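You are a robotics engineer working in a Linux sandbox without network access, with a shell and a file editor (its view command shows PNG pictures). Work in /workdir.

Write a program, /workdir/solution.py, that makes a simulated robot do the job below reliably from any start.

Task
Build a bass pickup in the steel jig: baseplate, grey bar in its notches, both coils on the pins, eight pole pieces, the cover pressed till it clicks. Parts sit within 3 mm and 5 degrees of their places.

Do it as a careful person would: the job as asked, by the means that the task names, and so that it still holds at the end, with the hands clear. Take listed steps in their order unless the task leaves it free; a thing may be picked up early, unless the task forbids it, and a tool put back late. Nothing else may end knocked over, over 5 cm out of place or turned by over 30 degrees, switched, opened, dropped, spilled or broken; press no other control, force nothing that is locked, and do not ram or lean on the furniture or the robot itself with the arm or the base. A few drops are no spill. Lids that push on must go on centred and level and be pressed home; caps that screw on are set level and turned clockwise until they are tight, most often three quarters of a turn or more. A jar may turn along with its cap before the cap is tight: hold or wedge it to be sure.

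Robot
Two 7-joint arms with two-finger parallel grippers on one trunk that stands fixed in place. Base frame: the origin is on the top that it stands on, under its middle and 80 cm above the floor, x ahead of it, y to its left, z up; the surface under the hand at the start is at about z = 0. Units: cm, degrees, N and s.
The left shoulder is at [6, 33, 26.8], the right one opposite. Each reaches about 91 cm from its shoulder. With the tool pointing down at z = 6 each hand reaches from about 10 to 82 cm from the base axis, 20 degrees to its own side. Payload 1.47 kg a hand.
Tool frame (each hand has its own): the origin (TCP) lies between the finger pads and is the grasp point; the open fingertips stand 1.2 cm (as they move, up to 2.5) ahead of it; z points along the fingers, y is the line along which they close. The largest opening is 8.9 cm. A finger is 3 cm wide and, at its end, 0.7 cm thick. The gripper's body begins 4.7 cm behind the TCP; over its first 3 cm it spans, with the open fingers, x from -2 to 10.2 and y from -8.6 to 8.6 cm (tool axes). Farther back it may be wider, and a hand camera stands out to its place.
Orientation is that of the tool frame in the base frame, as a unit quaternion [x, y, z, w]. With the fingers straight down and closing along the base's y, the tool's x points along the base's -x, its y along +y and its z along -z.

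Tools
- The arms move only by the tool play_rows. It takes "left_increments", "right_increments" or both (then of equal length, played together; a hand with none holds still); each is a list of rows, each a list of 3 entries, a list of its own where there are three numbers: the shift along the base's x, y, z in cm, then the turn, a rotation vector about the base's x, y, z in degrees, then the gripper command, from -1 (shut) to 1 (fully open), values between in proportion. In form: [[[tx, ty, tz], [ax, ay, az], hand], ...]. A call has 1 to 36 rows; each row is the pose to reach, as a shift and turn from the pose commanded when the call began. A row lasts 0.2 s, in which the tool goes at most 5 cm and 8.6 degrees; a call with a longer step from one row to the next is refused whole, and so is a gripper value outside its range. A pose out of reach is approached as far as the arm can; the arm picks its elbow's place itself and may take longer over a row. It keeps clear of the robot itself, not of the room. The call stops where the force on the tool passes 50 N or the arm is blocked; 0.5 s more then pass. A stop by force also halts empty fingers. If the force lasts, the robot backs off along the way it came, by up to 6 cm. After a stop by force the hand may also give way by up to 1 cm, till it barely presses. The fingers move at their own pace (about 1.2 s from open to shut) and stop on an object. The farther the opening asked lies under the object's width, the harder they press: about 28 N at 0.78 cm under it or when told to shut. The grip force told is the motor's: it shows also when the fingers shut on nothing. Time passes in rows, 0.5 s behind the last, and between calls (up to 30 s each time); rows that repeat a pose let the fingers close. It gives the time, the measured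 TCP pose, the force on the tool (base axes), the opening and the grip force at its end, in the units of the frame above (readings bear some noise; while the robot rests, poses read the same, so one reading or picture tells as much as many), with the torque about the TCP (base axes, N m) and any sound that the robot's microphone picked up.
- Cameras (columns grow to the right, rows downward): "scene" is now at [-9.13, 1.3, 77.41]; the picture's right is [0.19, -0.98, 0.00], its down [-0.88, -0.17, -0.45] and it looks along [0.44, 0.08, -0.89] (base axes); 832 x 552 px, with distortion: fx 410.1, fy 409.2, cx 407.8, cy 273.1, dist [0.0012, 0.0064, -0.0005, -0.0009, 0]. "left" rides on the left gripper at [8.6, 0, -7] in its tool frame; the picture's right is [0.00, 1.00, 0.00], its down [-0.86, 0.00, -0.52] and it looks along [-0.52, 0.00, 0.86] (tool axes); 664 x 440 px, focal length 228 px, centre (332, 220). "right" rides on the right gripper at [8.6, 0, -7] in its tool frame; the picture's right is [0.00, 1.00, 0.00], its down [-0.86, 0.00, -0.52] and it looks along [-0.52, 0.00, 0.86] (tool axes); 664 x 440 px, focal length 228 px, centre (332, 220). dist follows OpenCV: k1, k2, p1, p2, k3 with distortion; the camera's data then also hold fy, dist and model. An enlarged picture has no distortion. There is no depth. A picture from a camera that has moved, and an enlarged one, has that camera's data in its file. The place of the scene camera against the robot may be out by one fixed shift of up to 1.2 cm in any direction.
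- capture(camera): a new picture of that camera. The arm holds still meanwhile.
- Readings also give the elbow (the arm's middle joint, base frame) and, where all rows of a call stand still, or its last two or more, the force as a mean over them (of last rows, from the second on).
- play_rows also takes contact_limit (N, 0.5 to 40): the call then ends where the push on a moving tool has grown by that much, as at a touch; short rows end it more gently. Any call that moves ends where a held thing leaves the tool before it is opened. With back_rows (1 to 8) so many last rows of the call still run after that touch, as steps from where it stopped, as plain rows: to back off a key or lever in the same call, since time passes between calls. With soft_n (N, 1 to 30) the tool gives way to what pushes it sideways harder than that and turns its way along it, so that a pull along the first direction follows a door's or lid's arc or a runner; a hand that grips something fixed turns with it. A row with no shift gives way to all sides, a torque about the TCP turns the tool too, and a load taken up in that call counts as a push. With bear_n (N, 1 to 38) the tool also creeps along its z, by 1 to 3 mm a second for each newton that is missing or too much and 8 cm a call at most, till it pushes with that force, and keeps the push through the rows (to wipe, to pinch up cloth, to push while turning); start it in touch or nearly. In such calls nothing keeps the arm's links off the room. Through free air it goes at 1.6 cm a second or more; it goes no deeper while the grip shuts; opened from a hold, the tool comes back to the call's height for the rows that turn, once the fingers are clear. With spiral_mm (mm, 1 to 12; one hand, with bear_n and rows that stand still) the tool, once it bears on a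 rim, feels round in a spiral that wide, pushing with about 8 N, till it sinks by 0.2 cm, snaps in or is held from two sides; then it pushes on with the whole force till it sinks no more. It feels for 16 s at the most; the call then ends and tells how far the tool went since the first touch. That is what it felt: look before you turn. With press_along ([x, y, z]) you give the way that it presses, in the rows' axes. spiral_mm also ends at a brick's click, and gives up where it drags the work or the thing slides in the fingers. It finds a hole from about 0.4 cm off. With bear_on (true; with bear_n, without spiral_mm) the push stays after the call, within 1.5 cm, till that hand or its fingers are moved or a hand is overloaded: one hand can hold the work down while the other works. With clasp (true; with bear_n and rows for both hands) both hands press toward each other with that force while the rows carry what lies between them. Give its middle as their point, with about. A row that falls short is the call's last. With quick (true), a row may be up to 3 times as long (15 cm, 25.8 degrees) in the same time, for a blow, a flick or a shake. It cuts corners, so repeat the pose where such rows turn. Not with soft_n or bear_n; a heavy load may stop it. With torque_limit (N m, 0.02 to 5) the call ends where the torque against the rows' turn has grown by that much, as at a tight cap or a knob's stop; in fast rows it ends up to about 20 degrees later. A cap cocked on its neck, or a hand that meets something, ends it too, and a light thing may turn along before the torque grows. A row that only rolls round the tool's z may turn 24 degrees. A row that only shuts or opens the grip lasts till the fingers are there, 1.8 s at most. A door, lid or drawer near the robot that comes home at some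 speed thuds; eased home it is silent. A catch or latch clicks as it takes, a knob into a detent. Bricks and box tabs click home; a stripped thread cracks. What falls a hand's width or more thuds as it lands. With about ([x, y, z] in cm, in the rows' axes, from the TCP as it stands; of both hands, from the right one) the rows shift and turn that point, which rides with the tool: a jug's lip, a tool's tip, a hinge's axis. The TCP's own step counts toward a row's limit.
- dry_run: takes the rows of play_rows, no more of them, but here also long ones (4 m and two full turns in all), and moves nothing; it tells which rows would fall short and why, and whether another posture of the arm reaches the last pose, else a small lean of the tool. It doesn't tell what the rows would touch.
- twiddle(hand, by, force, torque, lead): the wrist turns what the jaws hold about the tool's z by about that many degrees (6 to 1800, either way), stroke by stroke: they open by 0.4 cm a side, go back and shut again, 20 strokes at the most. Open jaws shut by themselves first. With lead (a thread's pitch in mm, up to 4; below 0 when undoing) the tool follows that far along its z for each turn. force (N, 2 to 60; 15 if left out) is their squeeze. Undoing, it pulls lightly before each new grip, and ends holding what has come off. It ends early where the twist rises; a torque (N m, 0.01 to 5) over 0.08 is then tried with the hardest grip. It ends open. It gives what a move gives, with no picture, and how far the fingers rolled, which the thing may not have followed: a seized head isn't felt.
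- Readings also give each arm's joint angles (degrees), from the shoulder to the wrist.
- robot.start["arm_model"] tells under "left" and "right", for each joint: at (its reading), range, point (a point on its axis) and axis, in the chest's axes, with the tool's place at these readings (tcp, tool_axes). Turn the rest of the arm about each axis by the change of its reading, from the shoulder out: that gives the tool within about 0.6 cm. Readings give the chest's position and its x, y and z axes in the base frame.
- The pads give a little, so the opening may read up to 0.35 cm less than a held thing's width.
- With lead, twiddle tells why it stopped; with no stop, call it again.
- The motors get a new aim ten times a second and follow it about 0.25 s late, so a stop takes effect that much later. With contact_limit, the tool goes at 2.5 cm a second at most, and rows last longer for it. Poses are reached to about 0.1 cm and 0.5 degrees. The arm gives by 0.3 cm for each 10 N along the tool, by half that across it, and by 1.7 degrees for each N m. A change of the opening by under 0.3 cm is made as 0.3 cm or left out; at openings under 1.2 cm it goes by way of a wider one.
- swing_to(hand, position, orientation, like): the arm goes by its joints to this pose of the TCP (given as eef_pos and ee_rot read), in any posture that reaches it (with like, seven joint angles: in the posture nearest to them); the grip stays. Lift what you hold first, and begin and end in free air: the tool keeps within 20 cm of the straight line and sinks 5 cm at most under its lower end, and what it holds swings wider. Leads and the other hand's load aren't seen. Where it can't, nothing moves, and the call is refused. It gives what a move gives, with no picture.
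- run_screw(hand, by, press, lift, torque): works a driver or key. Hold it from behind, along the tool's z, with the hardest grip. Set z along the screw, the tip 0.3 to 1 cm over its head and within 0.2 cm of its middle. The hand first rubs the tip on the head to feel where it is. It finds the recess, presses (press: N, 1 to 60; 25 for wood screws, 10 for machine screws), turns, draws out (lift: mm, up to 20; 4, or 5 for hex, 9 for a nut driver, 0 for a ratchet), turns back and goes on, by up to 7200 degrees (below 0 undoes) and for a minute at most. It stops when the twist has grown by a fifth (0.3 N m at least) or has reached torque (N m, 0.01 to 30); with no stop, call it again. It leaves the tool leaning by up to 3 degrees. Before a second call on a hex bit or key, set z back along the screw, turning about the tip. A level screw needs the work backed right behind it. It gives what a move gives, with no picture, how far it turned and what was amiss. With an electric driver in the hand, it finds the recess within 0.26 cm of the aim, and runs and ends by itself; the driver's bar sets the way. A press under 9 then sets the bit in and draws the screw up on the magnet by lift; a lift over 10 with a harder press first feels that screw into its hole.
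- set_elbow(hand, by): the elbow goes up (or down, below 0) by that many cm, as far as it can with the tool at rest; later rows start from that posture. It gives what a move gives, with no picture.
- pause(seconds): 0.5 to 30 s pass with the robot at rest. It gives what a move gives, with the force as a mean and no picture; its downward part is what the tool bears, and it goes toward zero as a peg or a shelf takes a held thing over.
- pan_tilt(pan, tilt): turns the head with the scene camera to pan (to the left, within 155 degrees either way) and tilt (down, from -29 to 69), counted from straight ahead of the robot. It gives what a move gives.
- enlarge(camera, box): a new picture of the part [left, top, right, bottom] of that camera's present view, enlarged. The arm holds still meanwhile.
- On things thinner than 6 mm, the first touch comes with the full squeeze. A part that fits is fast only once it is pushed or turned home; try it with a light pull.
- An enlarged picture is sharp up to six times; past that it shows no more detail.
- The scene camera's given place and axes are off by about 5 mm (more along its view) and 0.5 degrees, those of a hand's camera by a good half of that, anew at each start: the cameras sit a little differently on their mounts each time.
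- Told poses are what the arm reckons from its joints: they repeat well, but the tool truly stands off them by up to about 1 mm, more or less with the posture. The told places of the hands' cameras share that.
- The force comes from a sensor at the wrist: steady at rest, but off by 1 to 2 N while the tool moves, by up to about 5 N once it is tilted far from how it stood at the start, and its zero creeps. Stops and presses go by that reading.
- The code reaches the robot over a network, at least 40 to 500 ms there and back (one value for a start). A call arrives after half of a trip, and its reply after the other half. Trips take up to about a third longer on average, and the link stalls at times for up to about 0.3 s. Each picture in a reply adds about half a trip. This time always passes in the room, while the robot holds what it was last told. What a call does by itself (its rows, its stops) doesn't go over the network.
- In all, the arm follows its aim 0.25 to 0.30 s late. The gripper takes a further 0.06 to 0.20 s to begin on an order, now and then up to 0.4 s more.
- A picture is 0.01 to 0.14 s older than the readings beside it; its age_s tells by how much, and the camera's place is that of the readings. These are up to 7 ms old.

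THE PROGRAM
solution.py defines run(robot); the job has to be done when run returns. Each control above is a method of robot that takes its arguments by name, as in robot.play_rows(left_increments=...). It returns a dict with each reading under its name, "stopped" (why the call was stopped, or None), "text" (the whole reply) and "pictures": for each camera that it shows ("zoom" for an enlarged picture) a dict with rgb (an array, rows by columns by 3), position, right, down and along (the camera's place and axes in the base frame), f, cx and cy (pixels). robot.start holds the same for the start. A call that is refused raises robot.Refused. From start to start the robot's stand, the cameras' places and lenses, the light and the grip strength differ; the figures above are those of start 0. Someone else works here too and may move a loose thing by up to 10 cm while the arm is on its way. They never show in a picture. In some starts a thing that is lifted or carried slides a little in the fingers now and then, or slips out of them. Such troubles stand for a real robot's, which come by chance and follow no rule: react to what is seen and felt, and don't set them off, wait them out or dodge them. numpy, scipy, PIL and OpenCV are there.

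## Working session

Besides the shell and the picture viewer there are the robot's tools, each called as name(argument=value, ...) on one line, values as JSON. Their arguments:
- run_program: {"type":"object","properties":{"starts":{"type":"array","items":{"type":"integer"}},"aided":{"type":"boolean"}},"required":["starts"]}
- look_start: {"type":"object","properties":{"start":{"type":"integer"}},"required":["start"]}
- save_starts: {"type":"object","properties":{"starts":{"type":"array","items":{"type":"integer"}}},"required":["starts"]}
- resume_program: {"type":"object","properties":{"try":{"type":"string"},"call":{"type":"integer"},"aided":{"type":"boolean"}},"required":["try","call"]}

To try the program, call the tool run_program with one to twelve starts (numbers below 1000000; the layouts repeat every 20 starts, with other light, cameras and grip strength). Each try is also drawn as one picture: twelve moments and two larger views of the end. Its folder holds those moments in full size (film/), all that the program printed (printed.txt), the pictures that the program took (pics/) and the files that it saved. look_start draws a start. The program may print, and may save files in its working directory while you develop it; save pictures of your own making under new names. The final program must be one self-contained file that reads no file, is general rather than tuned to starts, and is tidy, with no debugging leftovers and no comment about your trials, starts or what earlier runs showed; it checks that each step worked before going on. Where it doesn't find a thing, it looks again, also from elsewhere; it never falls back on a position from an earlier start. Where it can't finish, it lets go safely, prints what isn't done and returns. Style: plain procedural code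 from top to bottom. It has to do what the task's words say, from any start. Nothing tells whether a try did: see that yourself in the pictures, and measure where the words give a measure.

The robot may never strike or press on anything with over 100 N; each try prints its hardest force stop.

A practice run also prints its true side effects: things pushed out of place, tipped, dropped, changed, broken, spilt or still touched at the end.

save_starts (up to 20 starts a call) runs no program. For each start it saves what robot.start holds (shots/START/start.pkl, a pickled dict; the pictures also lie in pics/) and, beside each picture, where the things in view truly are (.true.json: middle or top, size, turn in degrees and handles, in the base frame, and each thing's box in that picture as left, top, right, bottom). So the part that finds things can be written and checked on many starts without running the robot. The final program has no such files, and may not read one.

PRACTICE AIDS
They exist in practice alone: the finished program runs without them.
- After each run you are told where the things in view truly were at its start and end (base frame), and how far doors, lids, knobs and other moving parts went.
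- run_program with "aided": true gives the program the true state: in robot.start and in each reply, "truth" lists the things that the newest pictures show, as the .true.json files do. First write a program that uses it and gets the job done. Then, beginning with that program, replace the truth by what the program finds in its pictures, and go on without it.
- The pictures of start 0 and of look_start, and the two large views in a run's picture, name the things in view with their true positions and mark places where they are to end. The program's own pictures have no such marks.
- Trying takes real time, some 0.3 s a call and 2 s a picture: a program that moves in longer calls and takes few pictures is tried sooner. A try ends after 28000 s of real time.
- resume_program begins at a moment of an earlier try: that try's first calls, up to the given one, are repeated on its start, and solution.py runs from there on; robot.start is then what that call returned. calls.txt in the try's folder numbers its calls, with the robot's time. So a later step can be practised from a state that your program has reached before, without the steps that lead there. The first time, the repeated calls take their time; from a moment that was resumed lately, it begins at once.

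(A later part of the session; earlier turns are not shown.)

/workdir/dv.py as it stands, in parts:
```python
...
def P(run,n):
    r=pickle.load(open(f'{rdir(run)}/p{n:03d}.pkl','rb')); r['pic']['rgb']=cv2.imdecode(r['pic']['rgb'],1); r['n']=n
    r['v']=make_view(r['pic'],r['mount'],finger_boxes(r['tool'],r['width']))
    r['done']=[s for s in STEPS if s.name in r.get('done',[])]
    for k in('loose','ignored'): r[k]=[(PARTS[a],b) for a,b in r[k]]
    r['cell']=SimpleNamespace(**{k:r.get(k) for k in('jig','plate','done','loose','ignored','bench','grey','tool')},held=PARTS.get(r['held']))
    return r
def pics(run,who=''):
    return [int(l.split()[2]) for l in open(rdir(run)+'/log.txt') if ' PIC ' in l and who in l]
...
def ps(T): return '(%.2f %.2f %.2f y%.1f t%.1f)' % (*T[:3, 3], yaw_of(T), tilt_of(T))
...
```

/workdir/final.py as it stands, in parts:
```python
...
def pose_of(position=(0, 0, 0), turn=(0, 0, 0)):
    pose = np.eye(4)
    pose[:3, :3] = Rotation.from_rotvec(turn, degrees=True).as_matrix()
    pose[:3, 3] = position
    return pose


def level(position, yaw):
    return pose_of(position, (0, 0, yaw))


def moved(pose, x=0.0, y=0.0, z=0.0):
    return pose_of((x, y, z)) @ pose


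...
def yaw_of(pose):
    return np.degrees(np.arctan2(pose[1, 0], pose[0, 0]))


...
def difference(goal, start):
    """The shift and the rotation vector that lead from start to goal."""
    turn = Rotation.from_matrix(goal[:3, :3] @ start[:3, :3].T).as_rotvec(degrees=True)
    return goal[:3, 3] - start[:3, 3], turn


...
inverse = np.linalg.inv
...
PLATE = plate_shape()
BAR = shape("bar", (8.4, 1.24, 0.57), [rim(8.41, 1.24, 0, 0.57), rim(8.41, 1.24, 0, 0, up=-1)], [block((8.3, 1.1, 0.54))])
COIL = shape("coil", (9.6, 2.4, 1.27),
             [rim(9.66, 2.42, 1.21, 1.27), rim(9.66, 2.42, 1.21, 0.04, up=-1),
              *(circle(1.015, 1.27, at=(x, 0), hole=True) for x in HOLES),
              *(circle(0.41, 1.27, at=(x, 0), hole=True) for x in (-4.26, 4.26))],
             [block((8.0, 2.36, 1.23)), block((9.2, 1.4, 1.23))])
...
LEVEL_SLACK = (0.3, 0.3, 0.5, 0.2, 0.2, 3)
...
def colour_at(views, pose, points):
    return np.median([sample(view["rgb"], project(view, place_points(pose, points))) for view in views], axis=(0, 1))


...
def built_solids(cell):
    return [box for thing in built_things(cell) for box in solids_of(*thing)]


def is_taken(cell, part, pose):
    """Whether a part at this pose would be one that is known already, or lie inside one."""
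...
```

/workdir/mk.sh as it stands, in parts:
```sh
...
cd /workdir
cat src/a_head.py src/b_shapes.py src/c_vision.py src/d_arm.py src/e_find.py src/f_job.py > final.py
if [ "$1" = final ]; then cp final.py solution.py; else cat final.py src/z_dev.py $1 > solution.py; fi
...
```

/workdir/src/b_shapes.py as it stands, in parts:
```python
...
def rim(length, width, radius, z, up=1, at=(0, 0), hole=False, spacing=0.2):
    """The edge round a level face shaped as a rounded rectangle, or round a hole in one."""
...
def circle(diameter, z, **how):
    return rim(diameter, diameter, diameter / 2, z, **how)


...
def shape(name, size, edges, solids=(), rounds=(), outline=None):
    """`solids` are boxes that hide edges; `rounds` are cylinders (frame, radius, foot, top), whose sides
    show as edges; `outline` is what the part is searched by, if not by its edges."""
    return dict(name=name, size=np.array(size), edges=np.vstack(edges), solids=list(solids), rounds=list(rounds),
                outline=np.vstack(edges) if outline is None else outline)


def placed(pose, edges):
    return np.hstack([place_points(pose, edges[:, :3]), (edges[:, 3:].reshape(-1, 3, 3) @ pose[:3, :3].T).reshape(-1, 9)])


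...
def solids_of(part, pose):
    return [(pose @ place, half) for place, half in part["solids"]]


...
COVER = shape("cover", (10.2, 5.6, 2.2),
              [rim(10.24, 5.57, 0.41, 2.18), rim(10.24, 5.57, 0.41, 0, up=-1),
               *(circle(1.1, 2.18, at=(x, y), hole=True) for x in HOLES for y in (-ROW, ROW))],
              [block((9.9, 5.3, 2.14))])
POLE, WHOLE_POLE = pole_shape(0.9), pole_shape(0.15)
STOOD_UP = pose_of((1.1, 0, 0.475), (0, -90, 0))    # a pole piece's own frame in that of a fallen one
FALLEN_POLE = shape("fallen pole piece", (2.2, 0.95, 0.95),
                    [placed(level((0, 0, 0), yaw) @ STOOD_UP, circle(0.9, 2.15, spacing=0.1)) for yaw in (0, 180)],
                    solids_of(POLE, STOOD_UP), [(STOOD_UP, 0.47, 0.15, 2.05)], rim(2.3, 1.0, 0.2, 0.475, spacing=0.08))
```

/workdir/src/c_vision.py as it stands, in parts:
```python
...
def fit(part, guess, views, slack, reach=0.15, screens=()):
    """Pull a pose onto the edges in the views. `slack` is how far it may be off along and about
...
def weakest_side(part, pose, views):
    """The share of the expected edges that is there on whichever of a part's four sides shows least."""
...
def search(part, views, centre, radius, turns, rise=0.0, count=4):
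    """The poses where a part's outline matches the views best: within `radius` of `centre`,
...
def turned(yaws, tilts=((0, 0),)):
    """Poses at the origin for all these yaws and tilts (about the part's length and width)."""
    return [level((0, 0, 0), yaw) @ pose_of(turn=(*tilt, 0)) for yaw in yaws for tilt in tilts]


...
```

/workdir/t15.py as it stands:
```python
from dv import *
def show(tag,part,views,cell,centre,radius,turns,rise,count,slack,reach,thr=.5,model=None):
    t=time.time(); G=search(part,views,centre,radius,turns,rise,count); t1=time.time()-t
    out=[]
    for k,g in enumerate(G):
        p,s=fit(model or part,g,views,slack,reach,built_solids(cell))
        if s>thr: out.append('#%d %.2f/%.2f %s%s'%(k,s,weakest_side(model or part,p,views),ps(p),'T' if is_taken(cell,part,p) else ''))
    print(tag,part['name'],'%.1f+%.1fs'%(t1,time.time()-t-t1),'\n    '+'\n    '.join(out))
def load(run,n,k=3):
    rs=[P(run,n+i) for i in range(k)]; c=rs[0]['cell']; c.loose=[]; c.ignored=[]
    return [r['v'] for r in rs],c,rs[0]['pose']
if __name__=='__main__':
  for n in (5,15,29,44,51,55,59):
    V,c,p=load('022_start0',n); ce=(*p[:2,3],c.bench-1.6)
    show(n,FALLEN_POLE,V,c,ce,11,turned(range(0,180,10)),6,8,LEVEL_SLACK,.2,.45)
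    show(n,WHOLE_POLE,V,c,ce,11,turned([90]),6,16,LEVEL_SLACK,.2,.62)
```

View /workdir/v/a.png

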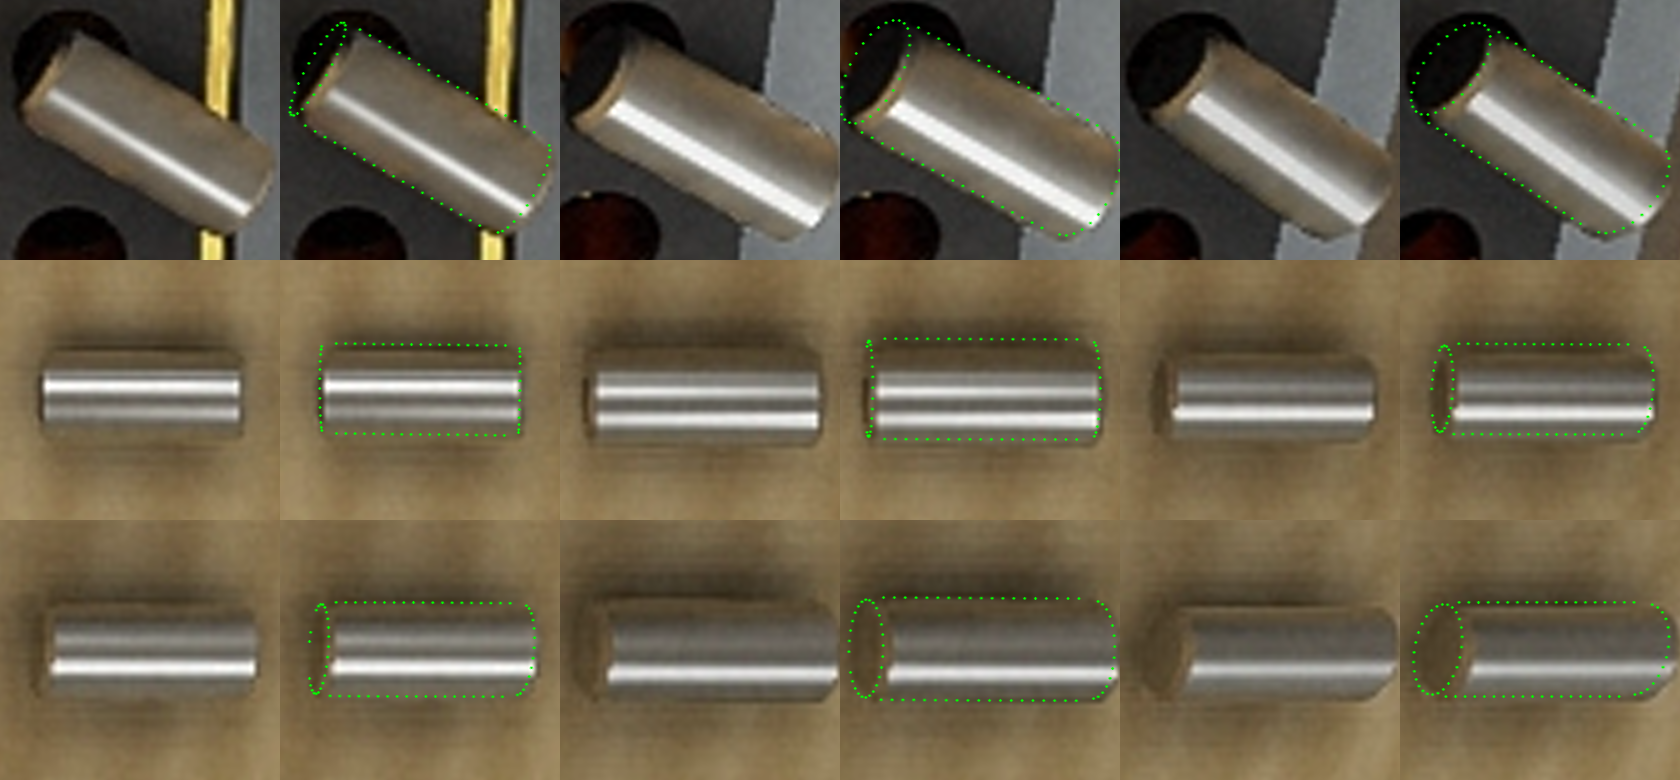

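```bash
cd /workdir && python - <<'E'
s=open('src/b_shapes.py').read()
old=s[s.index('STOOD_UP = '):]
s=s.replace(old,'''STOOD_UP = pose_of((1.1, 0, 0.475), (0, -90, 0))    # a pole piece's own frame in that of a fallen one
POLE_ENDS = np.vstack([placed(STOOD_UP, circle(0.93, z, up=0, spacing=0.05)) for z in (0.08, 2.12)])
FALLEN_POLE = shape("fallen pole piece", (2.2, 0.95, 0.95), [POLE_ENDS[POLE_ENDS[:, 2] > 0.6]],
                    solids_of(POLE, STOOD_UP), [(STOOD_UP, 0.47, 0.15, 2.05)], rim(2.2, 0.95, 0.2, 0.7, spacing=0.08))


''')
open('src/b_shapes.py','w').write(s)
E
cat > t17.py <<'E'
from t15 import *
def show(tag,part,views,cell,centre,radius,turns,rise,count,slack,reach,thr=.5):
    G=search(part,views,centre,radius,turns,rise,count)
    out=[]
    for k,g in enumerate(G):
        p,s=fit(part,g,views,slack,reach,built_solids(cell))
        if s>thr and not is_taken(cell,part,p):
            w=weakest_side(part,p,views)
            pts=[(x,y,part['size'][2]) for x in np.linspace(-.25,.25,3)*part['size'][0] for y in (-.2,0,.2)]
            col=colour_at(views,p,pts)/cell.grey
            if w>.15: out.append('#%d %.2f/%.2f %s r/b %.2f b %.1f'%(k,s,w,ps(p),col[0]/col[2],col[2]))
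    if out: print(tag,part['name'][:4],'\n        '.join(out))
if __name__=='__main__':
  for run,n in [('022_start0',n) for n in (5,15,29,37,44,51,55,59)]+[('021_start13',pics('021_start13','choose')[0]),('021_start8',8),('021_start13',8)]:
    V,c,p=load(run,n); c.loose=[t for t in P(run,n+3)['loose']+P(run,n+3)['ignored'] if t[0] is COVER]; ce=(*p[:2,3],c.bench-1.6)
    show(n,FALLEN_POLE,V,c,ce,11,turned(range(0,180,10)),6,8,LEVEL_SLACK,.15,.45)
    show(n,POLE,V,c,ce,11,turned([90]),6,30,LEVEL_SLACK,.2,.6)
E
python t17.py
```

```text
15 fall #0 0.64/0.24 (26.43 5.88 5.71 y147.6 t0.0) r/b 1.02 b 1.8
        #5 0.55/0.18 (26.93 3.18 4.99 y0.7 t0.0) r/b 2.05 b 0.4
15 pole #7 0.69/0.47 (24.97 -4.17 0.51 y90.0 t0.0) r/b 1.47 b 0.4
        #8 0.64/0.52 (20.87 -4.16 0.59 y90.0 t0.0) r/b 1.52 b 0.5
29 fall #0 0.61/0.18 (26.37 6.52 5.66 y142.6 t0.0) r/b 1.05 b 1.6
29 pole #1 0.82/0.71 (30.28 16.29 2.41 y90.0 t0.0) r/b 0.89 b 3.8
37 pole #0 0.70/0.59 (30.32 16.20 2.47 y90.0 t0.0) r/b 0.88 b 3.9
44 fall #0 0.56/0.33 (26.38 6.34 5.93 y146.9 t0.0) r/b 0.95 b 2.2
44 pole #7 0.80/0.72 (29.29 12.29 5.79 y90.0 t0.0) r/b 0.94 b 2.5
51 fall #0 0.71/0.51 (32.38 20.69 1.64 y-0.2 t0.0) r/b 0.95 b 2.4
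        #4 0.46/0.30 (32.32 21.19 0.27 y0.4 t0.0) r/b 0.96 b 2.4
55 fall #0 0.78/0.67 (32.38 20.70 1.59 y-0.4 t0.0) r/b 0.96 b 2.3
        #3 0.49/0.30 (32.42 20.24 2.90 y0.2 t0.0) r/b 1.00 b 2.0
59 fall #0 0.61/0.36 (25.80 18.92 1.69 y-0.0 t0.0) r/b 1.02 b 1.6
73 fall #1 0.54/0.37 (30.51 -26.79 1.17 y88.8 t0.0) r/b 0.99 b 2.0
        #2 0.55/0.33 (30.85 -25.69 1.13 y90.1 t0.0) r/b 1.00 b 1.6
        #3 0.49/0.18 (30.84 -29.18 1.24 y90.4 t0.0) r/b 1.00 b 2.1
        #4 0.47/0.16 (30.87 -24.30 1.06 y90.2 t0.0) r/b 1.03 b 1.8
        #5 0.51/0.35 (30.84 -22.83 1.17 y88.9 t0.0) r/b 1.04 b 1.7
        #6 0.50/0.42 (29.86 -26.01 3.35 y90.0 t0.0) r/b 0.99 b 1.7
73 pole #0 0.79/0.65 (20.69 -26.77 1.64 y90.0 t0.0) r/b 0.89 b 2.7
        #1 0.71/0.52 (24.90 -18.39 0.28 y90.0 t0.0) r/b 1.50 b 0.3
        #2 0.70/0.51 (20.70 -18.39 0.29 y90.0 t0.0) r/b 1.39 b 0.4
        #3 0.70/0.53 (24.91 -22.59 0.32 y90.0 t0.0) r/b 1.49 b 0.4
        #4 0.69/0.53 (20.71 -22.60 0.34 y90.0 t0.0) r/b 1.40 b 0.5
        #5 0.71/0.59 (24.90 -26.79 0.37 y90.0 t0.0) r/b 1.40 b 0.5
        #6 0.65/0.48 (30.59 -25.97 -0.37 y90.0 t0.0) r/b 0.98 b 1.2
        #10 0.70/0.55 (20.72 -18.48 0.41 y90.0 t0.0) r/b 1.40 b 0.3
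        #13 0.71/0.53 (24.90 -18.47 0.39 y90.0 t0.0) r/b 1.47 b 0.3
8 fall #0 0.62/0.27 (30.40 -17.51 0.66 y89.7 t0.0) r/b 0.99 b 1.5
        #1 0.56/0.23 (30.94 -16.62 1.13 y89.4 t0.0) r/b 0.99 b 1.5
        #2 0.58/0.30 (30.94 -15.53 1.12 y89.8 t0.0) r/b 1.02 b 1.1
        #3 0.49/0.16 (30.93 -19.01 1.25 y90.8 t0.0) r/b 1.02 b 1.7
        #4 0.51/0.17 (30.07 -19.01 1.23 y89.1 t0.0) r/b 1.01 b 1.9
        #5 0.51/0.20 (20.84 -4.08 2.27 y119.6 t0.0) r/b 1.01 b 1.2
        #7 0.53/0.31 (30.93 -14.14 1.13 y90.6 t0.0) r/b 0.99 b 1.3
8 pole #0 0.82/0.69 (24.98 -12.39 1.65 y90.0 t0.0) r/b 0.82 b 3.4
        #1 0.82/0.69 (24.97 -8.16 1.60 y90.0 t0.0) r/b 0.78 b 3.7
        #3 0.85/0.74 (24.99 -4.01 1.67 y90.0 t0.0) r/b 0.85 b 3.1
        #5 0.82/0.70 (20.76 -12.38 1.60 y90.0 t0.0) r/b 0.78 b 3.7
        #7 0.82/0.71 (24.99 -16.61 1.64 y90.0 t0.0) r/b 0.91 b 1.9
        #12 0.82/0.68 (20.76 -8.17 1.60 y90.0 t0.0) r/b 0.84 b 3.0
        #15 0.85/0.73 (20.75 -3.95 1.56 y90.0 t0.0) r/b 0.85 b 2.5
        #17 0.78/0.65 (20.78 -16.59 1.60 y90.0 t0.0) r/b 0.89 b 2.1
        #21 0.84/0.73 (24.94 -3.89 1.50 y90.0 t0.0) r/b 0.85 b 3.1
        #22 0.69/0.56 (30.71 -15.80 -0.49 y90.0 t0.0) r/b 1.05 b 0.9
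        #24 0.85/0.75 (20.83 -4.07 1.73 y90.0 t0.0) r/b 0.85 b 2.5
        #27 0.67/0.56 (30.39 -12.08 -0.14 y90.0 t0.0) r/b 1.02 b 1.2
8 fall #0 0.56/0.32 (30.49 -26.62 1.34 y89.1 t0.0) r/b 0.99 b 2.2
        #1 0.62/0.20 (30.28 -27.61 1.07 y90.0 t0.0) r/b 0.99 b 2.2
        #3 0.60/0.31 (30.83 -25.58 1.24 y90.2 t0.0) r/b 0.99 b 1.4
        #4 0.53/0.18 (30.83 -29.04 1.36 y90.9 t0.0) r/b 1.00 b 2.3
        #5 0.52/0.18 (20.86 -14.37 2.64 y119.6 t0.0) r/b 1.00 b 1.3
        #6 0.55/0.26 (30.81 -24.20 1.18 y90.4 t0.0) r/b 1.00 b 1.8
        #7 0.58/0.46 (30.82 -22.70 1.18 y88.3 t0.0) r/b 1.01 b 1.7
8 pole #0 0.82/0.70 (24.90 -22.47 1.77 y90.0 t0.0) r/b 0.85 b 3.5
        #1 0.81/0.69 (24.89 -18.27 1.78 y90.0 t0.0) r/b 0.84 b 3.8
        #2 0.85/0.74 (24.88 -14.05 1.70 y90.0 t0.0) r/b 0.85 b 3.6
        #3 0.85/0.74 (20.69 -22.46 1.74 y90.0 t0.0) r/b 0.84 b 3.8
        #4 0.84/0.70 (20.69 -18.27 1.75 y90.0 t0.0) r/b 0.84 b 3.8
        #9 0.82/0.68 (24.90 -26.67 1.75 y90.0 t0.0) r/b 0.92 b 2.1
        #10 0.86/0.73 (20.68 -14.05 1.70 y90.0 t0.0) r/b 0.85 b 3.7
        #16 0.78/0.65 (20.72 -26.66 1.76 y90.0 t0.0) r/b 0.92 b 2.2
        #20 0.72/0.56 (30.62 -25.87 -0.33 y90.0 t0.0) r/b 1.00 b 1.2
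        #22 0.84/0.75 (24.92 -14.15 1.84 y90.0 t0.0) r/b 0.85 b 3.6
        #23 0.86/0.74 (20.75 -14.17 1.87 y90.0 t0.0) r/b 0.85 b 3.7
        #24 0.84/0.72 (24.83 -13.94 1.55 y90.0 t0.0) r/b 0.85 b 3.6
        #27 0.67/0.50 (30.27 -22.12 -0.07 y90.0 t0.0) r/b 1.01 b 1.6
        #29 0.84/0.71 (20.60 -13.93 1.54 y90.0 t0.0) r/b 0.85 b 3.7
```

```bash
cd /workdir && cat > t18.py <<'E'
from t15 import *
rng=np.random.default_rng(int(sys.argv[1]))
for run,dy in (('021_start8',0),('021_start13',-10)):
  for part,n,T in ((PLATE,11,level((34.75,31.5+dy,1.6),90)),(COIL,11,level((31.75,21+dy,1.6),0)),(BAR,11,level((20.8,31.5+dy,2.3),90)),(COVER,8,level((33,-5+dy,1.6),0))):
    V,c,p=load(run,n)
    T=fit(part,T,V,LEVEL_SLACK,.3)[0]
    tilt=(rng.uniform(-20,20),rng.uniform(-28,28),0); T2=moved(level(T[:3,3],yaw_of(T)+rng.uniform(-5,5))@pose_of(turn=tilt),z=rng.uniform(0,3)); W=T2@inverse(T)
    for v in V: v['camera']=W@v['camera']; v['screens']=[(W@a,b) for a,b in v['screens']]
    ce=(*(T2[:2,3]+rng.uniform(-4,4,2)),c.bench-.4)
    rolls=(-24,-12,0,12,24) if part['size'][1]>3 else (-20,0,20)
    t=time.time(); G=search(part,V,ce,6,turned(range(0,180,5),list(product(rolls,range(-30,31,6)))),5.5,6); t1=time.time()-t
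    F=[fit(part,g,V,(.3,.3,.4,8,5,3),.3) for g in G]; k=int(np.argmax([f[1] for f in F])); q,s=F[k]
    if q[:3,0]@T2[:3,0]<0: q=q@level((0,0,0),180)
    d,a=difference(q,T2)
    print(part['name'],np.round(tilt[:2]),'%.1fs'%t1,'#%d %.2f/%.2f'%(k,s,weakest_side(part,q,V)),np.round(d,2),np.round(a,1),'others',[round(f[1],2) for f in F])
E
python t18.py 1 & python t18.py 2 > /tmp/o2; wait; cat /tmp/o2
```

```text
baseplate [ 0. 25.] 8.0s #0 0.78/0.69 [ 0.01  0.   -0.04] [ 0.3 -0.3  0.1] others [np.float64(0.78), np.float64(0.77), np.float64(0.44), np.float64(0.49), np.float64(0.35), np.float64(0.4)]
coil [13. -5.] 5.1s #0 0.96/0.94 [ 0.    0.01 -0.  ] [ 0.6 -0.   0.1] others [np.float64(0.96), np.float64(0.96), np.float64(0.6), np.float64(0.57), np.float64(0.55), np.float64(0.45)]
bar [-7. 16.] 4.1s #1 0.77/0.04 [ 0.03  0.35 -0.16] [-6.9 -2.1  3.5] others [np.float64(0.76), np.float64(0.77), np.float64(0.67), np.float64(0.6), np.float64(0.74), np.float64(0.53)]
cover [-12. -13.] 8.1s #0 0.89/0.84 [-0.02 -0.    0.01] [-0.1  0.7  0.2] others [np.float64(0.89), np.float64(0.89), np.float64(0.88), np.float64(0.6), np.float64(0.43), np.float64(0.58)]
baseplate [18. 13.] 7.5s #0 0.80/0.76 [-0.    0.01 -0.02] [ 0.2 -0.3  0. ] others [np.float64(0.8), np.float64(0.45), np.float64(0.45), np.float64(0.51), np.float64(0.46), np.float64(0.37)]
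coil [  1. -22.] 4.9s #1 0.94/0.90 [-0.01  0.    0.01] [0.2 0.4 0.2] others [np.float64(0.94), np.float64(0.94), np.float64(0.49), np.float64(0.91), np.float64(0.52), np.float64(0.74)]
bar [-18.   2.] 4.2s #0 0.87/0.67 [ 0.03 -0.02  0.03] [-1.  -4.1  0.3] others [np.float64(0.87), np.float64(0.57), np.float64(0.65), np.float64(0.55), np.float64(0.55), np.float64(0.65)]
cover [  4. -13.] 8.3s #1 0.82/0.68 [-0.01 -0.   -0.01] [-0.3  0.7  0.4] others [np.float64(0.82), np.float64(0.82), np.float64(0.55), np.float64(0.39), np.float64(0.72), np.float64(0.53)]
baseplate [-10. -11.] 8.0s #0 0.78/0.69 [ 0.01  0.03 -0.03] [ 0.3 -0.3  0. ] others [np.float64(0.78), np.float64(0.77), np.float64(0.43), np.float64(0.37), np.float64(0.39), np.float64(0.46)]
coil [-12. -25.] 5.2s #0 0.96/0.94 [ 0.  0. -0.] [ 0.1 -0.2  0.1] others [np.float64(0.96), np.float64(0.94), np.float64(0.6), np.float64(0.96), np.float64(0.76), np.float64(0.4)]
bar [-3.  9.] 4.0s #0 0.76/0.59 [-0.1  -0.01  0.01] [ 0.4 20.6 -3.5] others [np.float64(0.76), np.float64(0.67), np.float64(0.52), np.float64(0.66), np.float64(0.63), np.float64(0.63)]
cover [ -4. -18.] 8.0s #0 0.89/0.84 [-0.02 -0.   -0.  ] [-0.1  0.8  0.3] others [np.float64(0.89), np.float64(0.89), np.float64(0.89), np.float64(0.6), np.float64(0.43), np.float64(0.88)]
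baseplate [-7. 24.] 7.4s #0 0.80/0.76 [ 0.01  0.   -0.02] [ 0.2 -0.3  0.1] others [np.float64(0.8), np.float64(0.7), np.float64(0.79), np.float64(0.44), np.float64(0.48), np.float64(0.39)]
coil [-12.  22.] 4.9s #0 0.94/0.90 [-0.    0.01 -0.01] [ 0.7  0.1 -0.3] others [np.float64(0.94), np.float64(0.79), np.float64(0.91), np.float64(0.51), np.float64(0.55), np.float64(0.54)]
bar [1. 5.] 4.2s #0 0.79/0.69 [-0.03 -0.05  0.1 ] [-2.5 18.6 -1.3] others [np.float64(0.79), np.float64(0.56), np.float64(0.75), np.float64(0.54), np.float64(0.53), np.float64(0.6)]
cover [13. -0.] 8.0s #2 0.82/0.68 [-0.01  0.   -0.01] [-0.2  0.5  0.5] others [np.float64(0.82), np.float64(0.57), np.float64(0.82), np.float64(0.82), np.float64(0.52), np.float64(0.48)]
```

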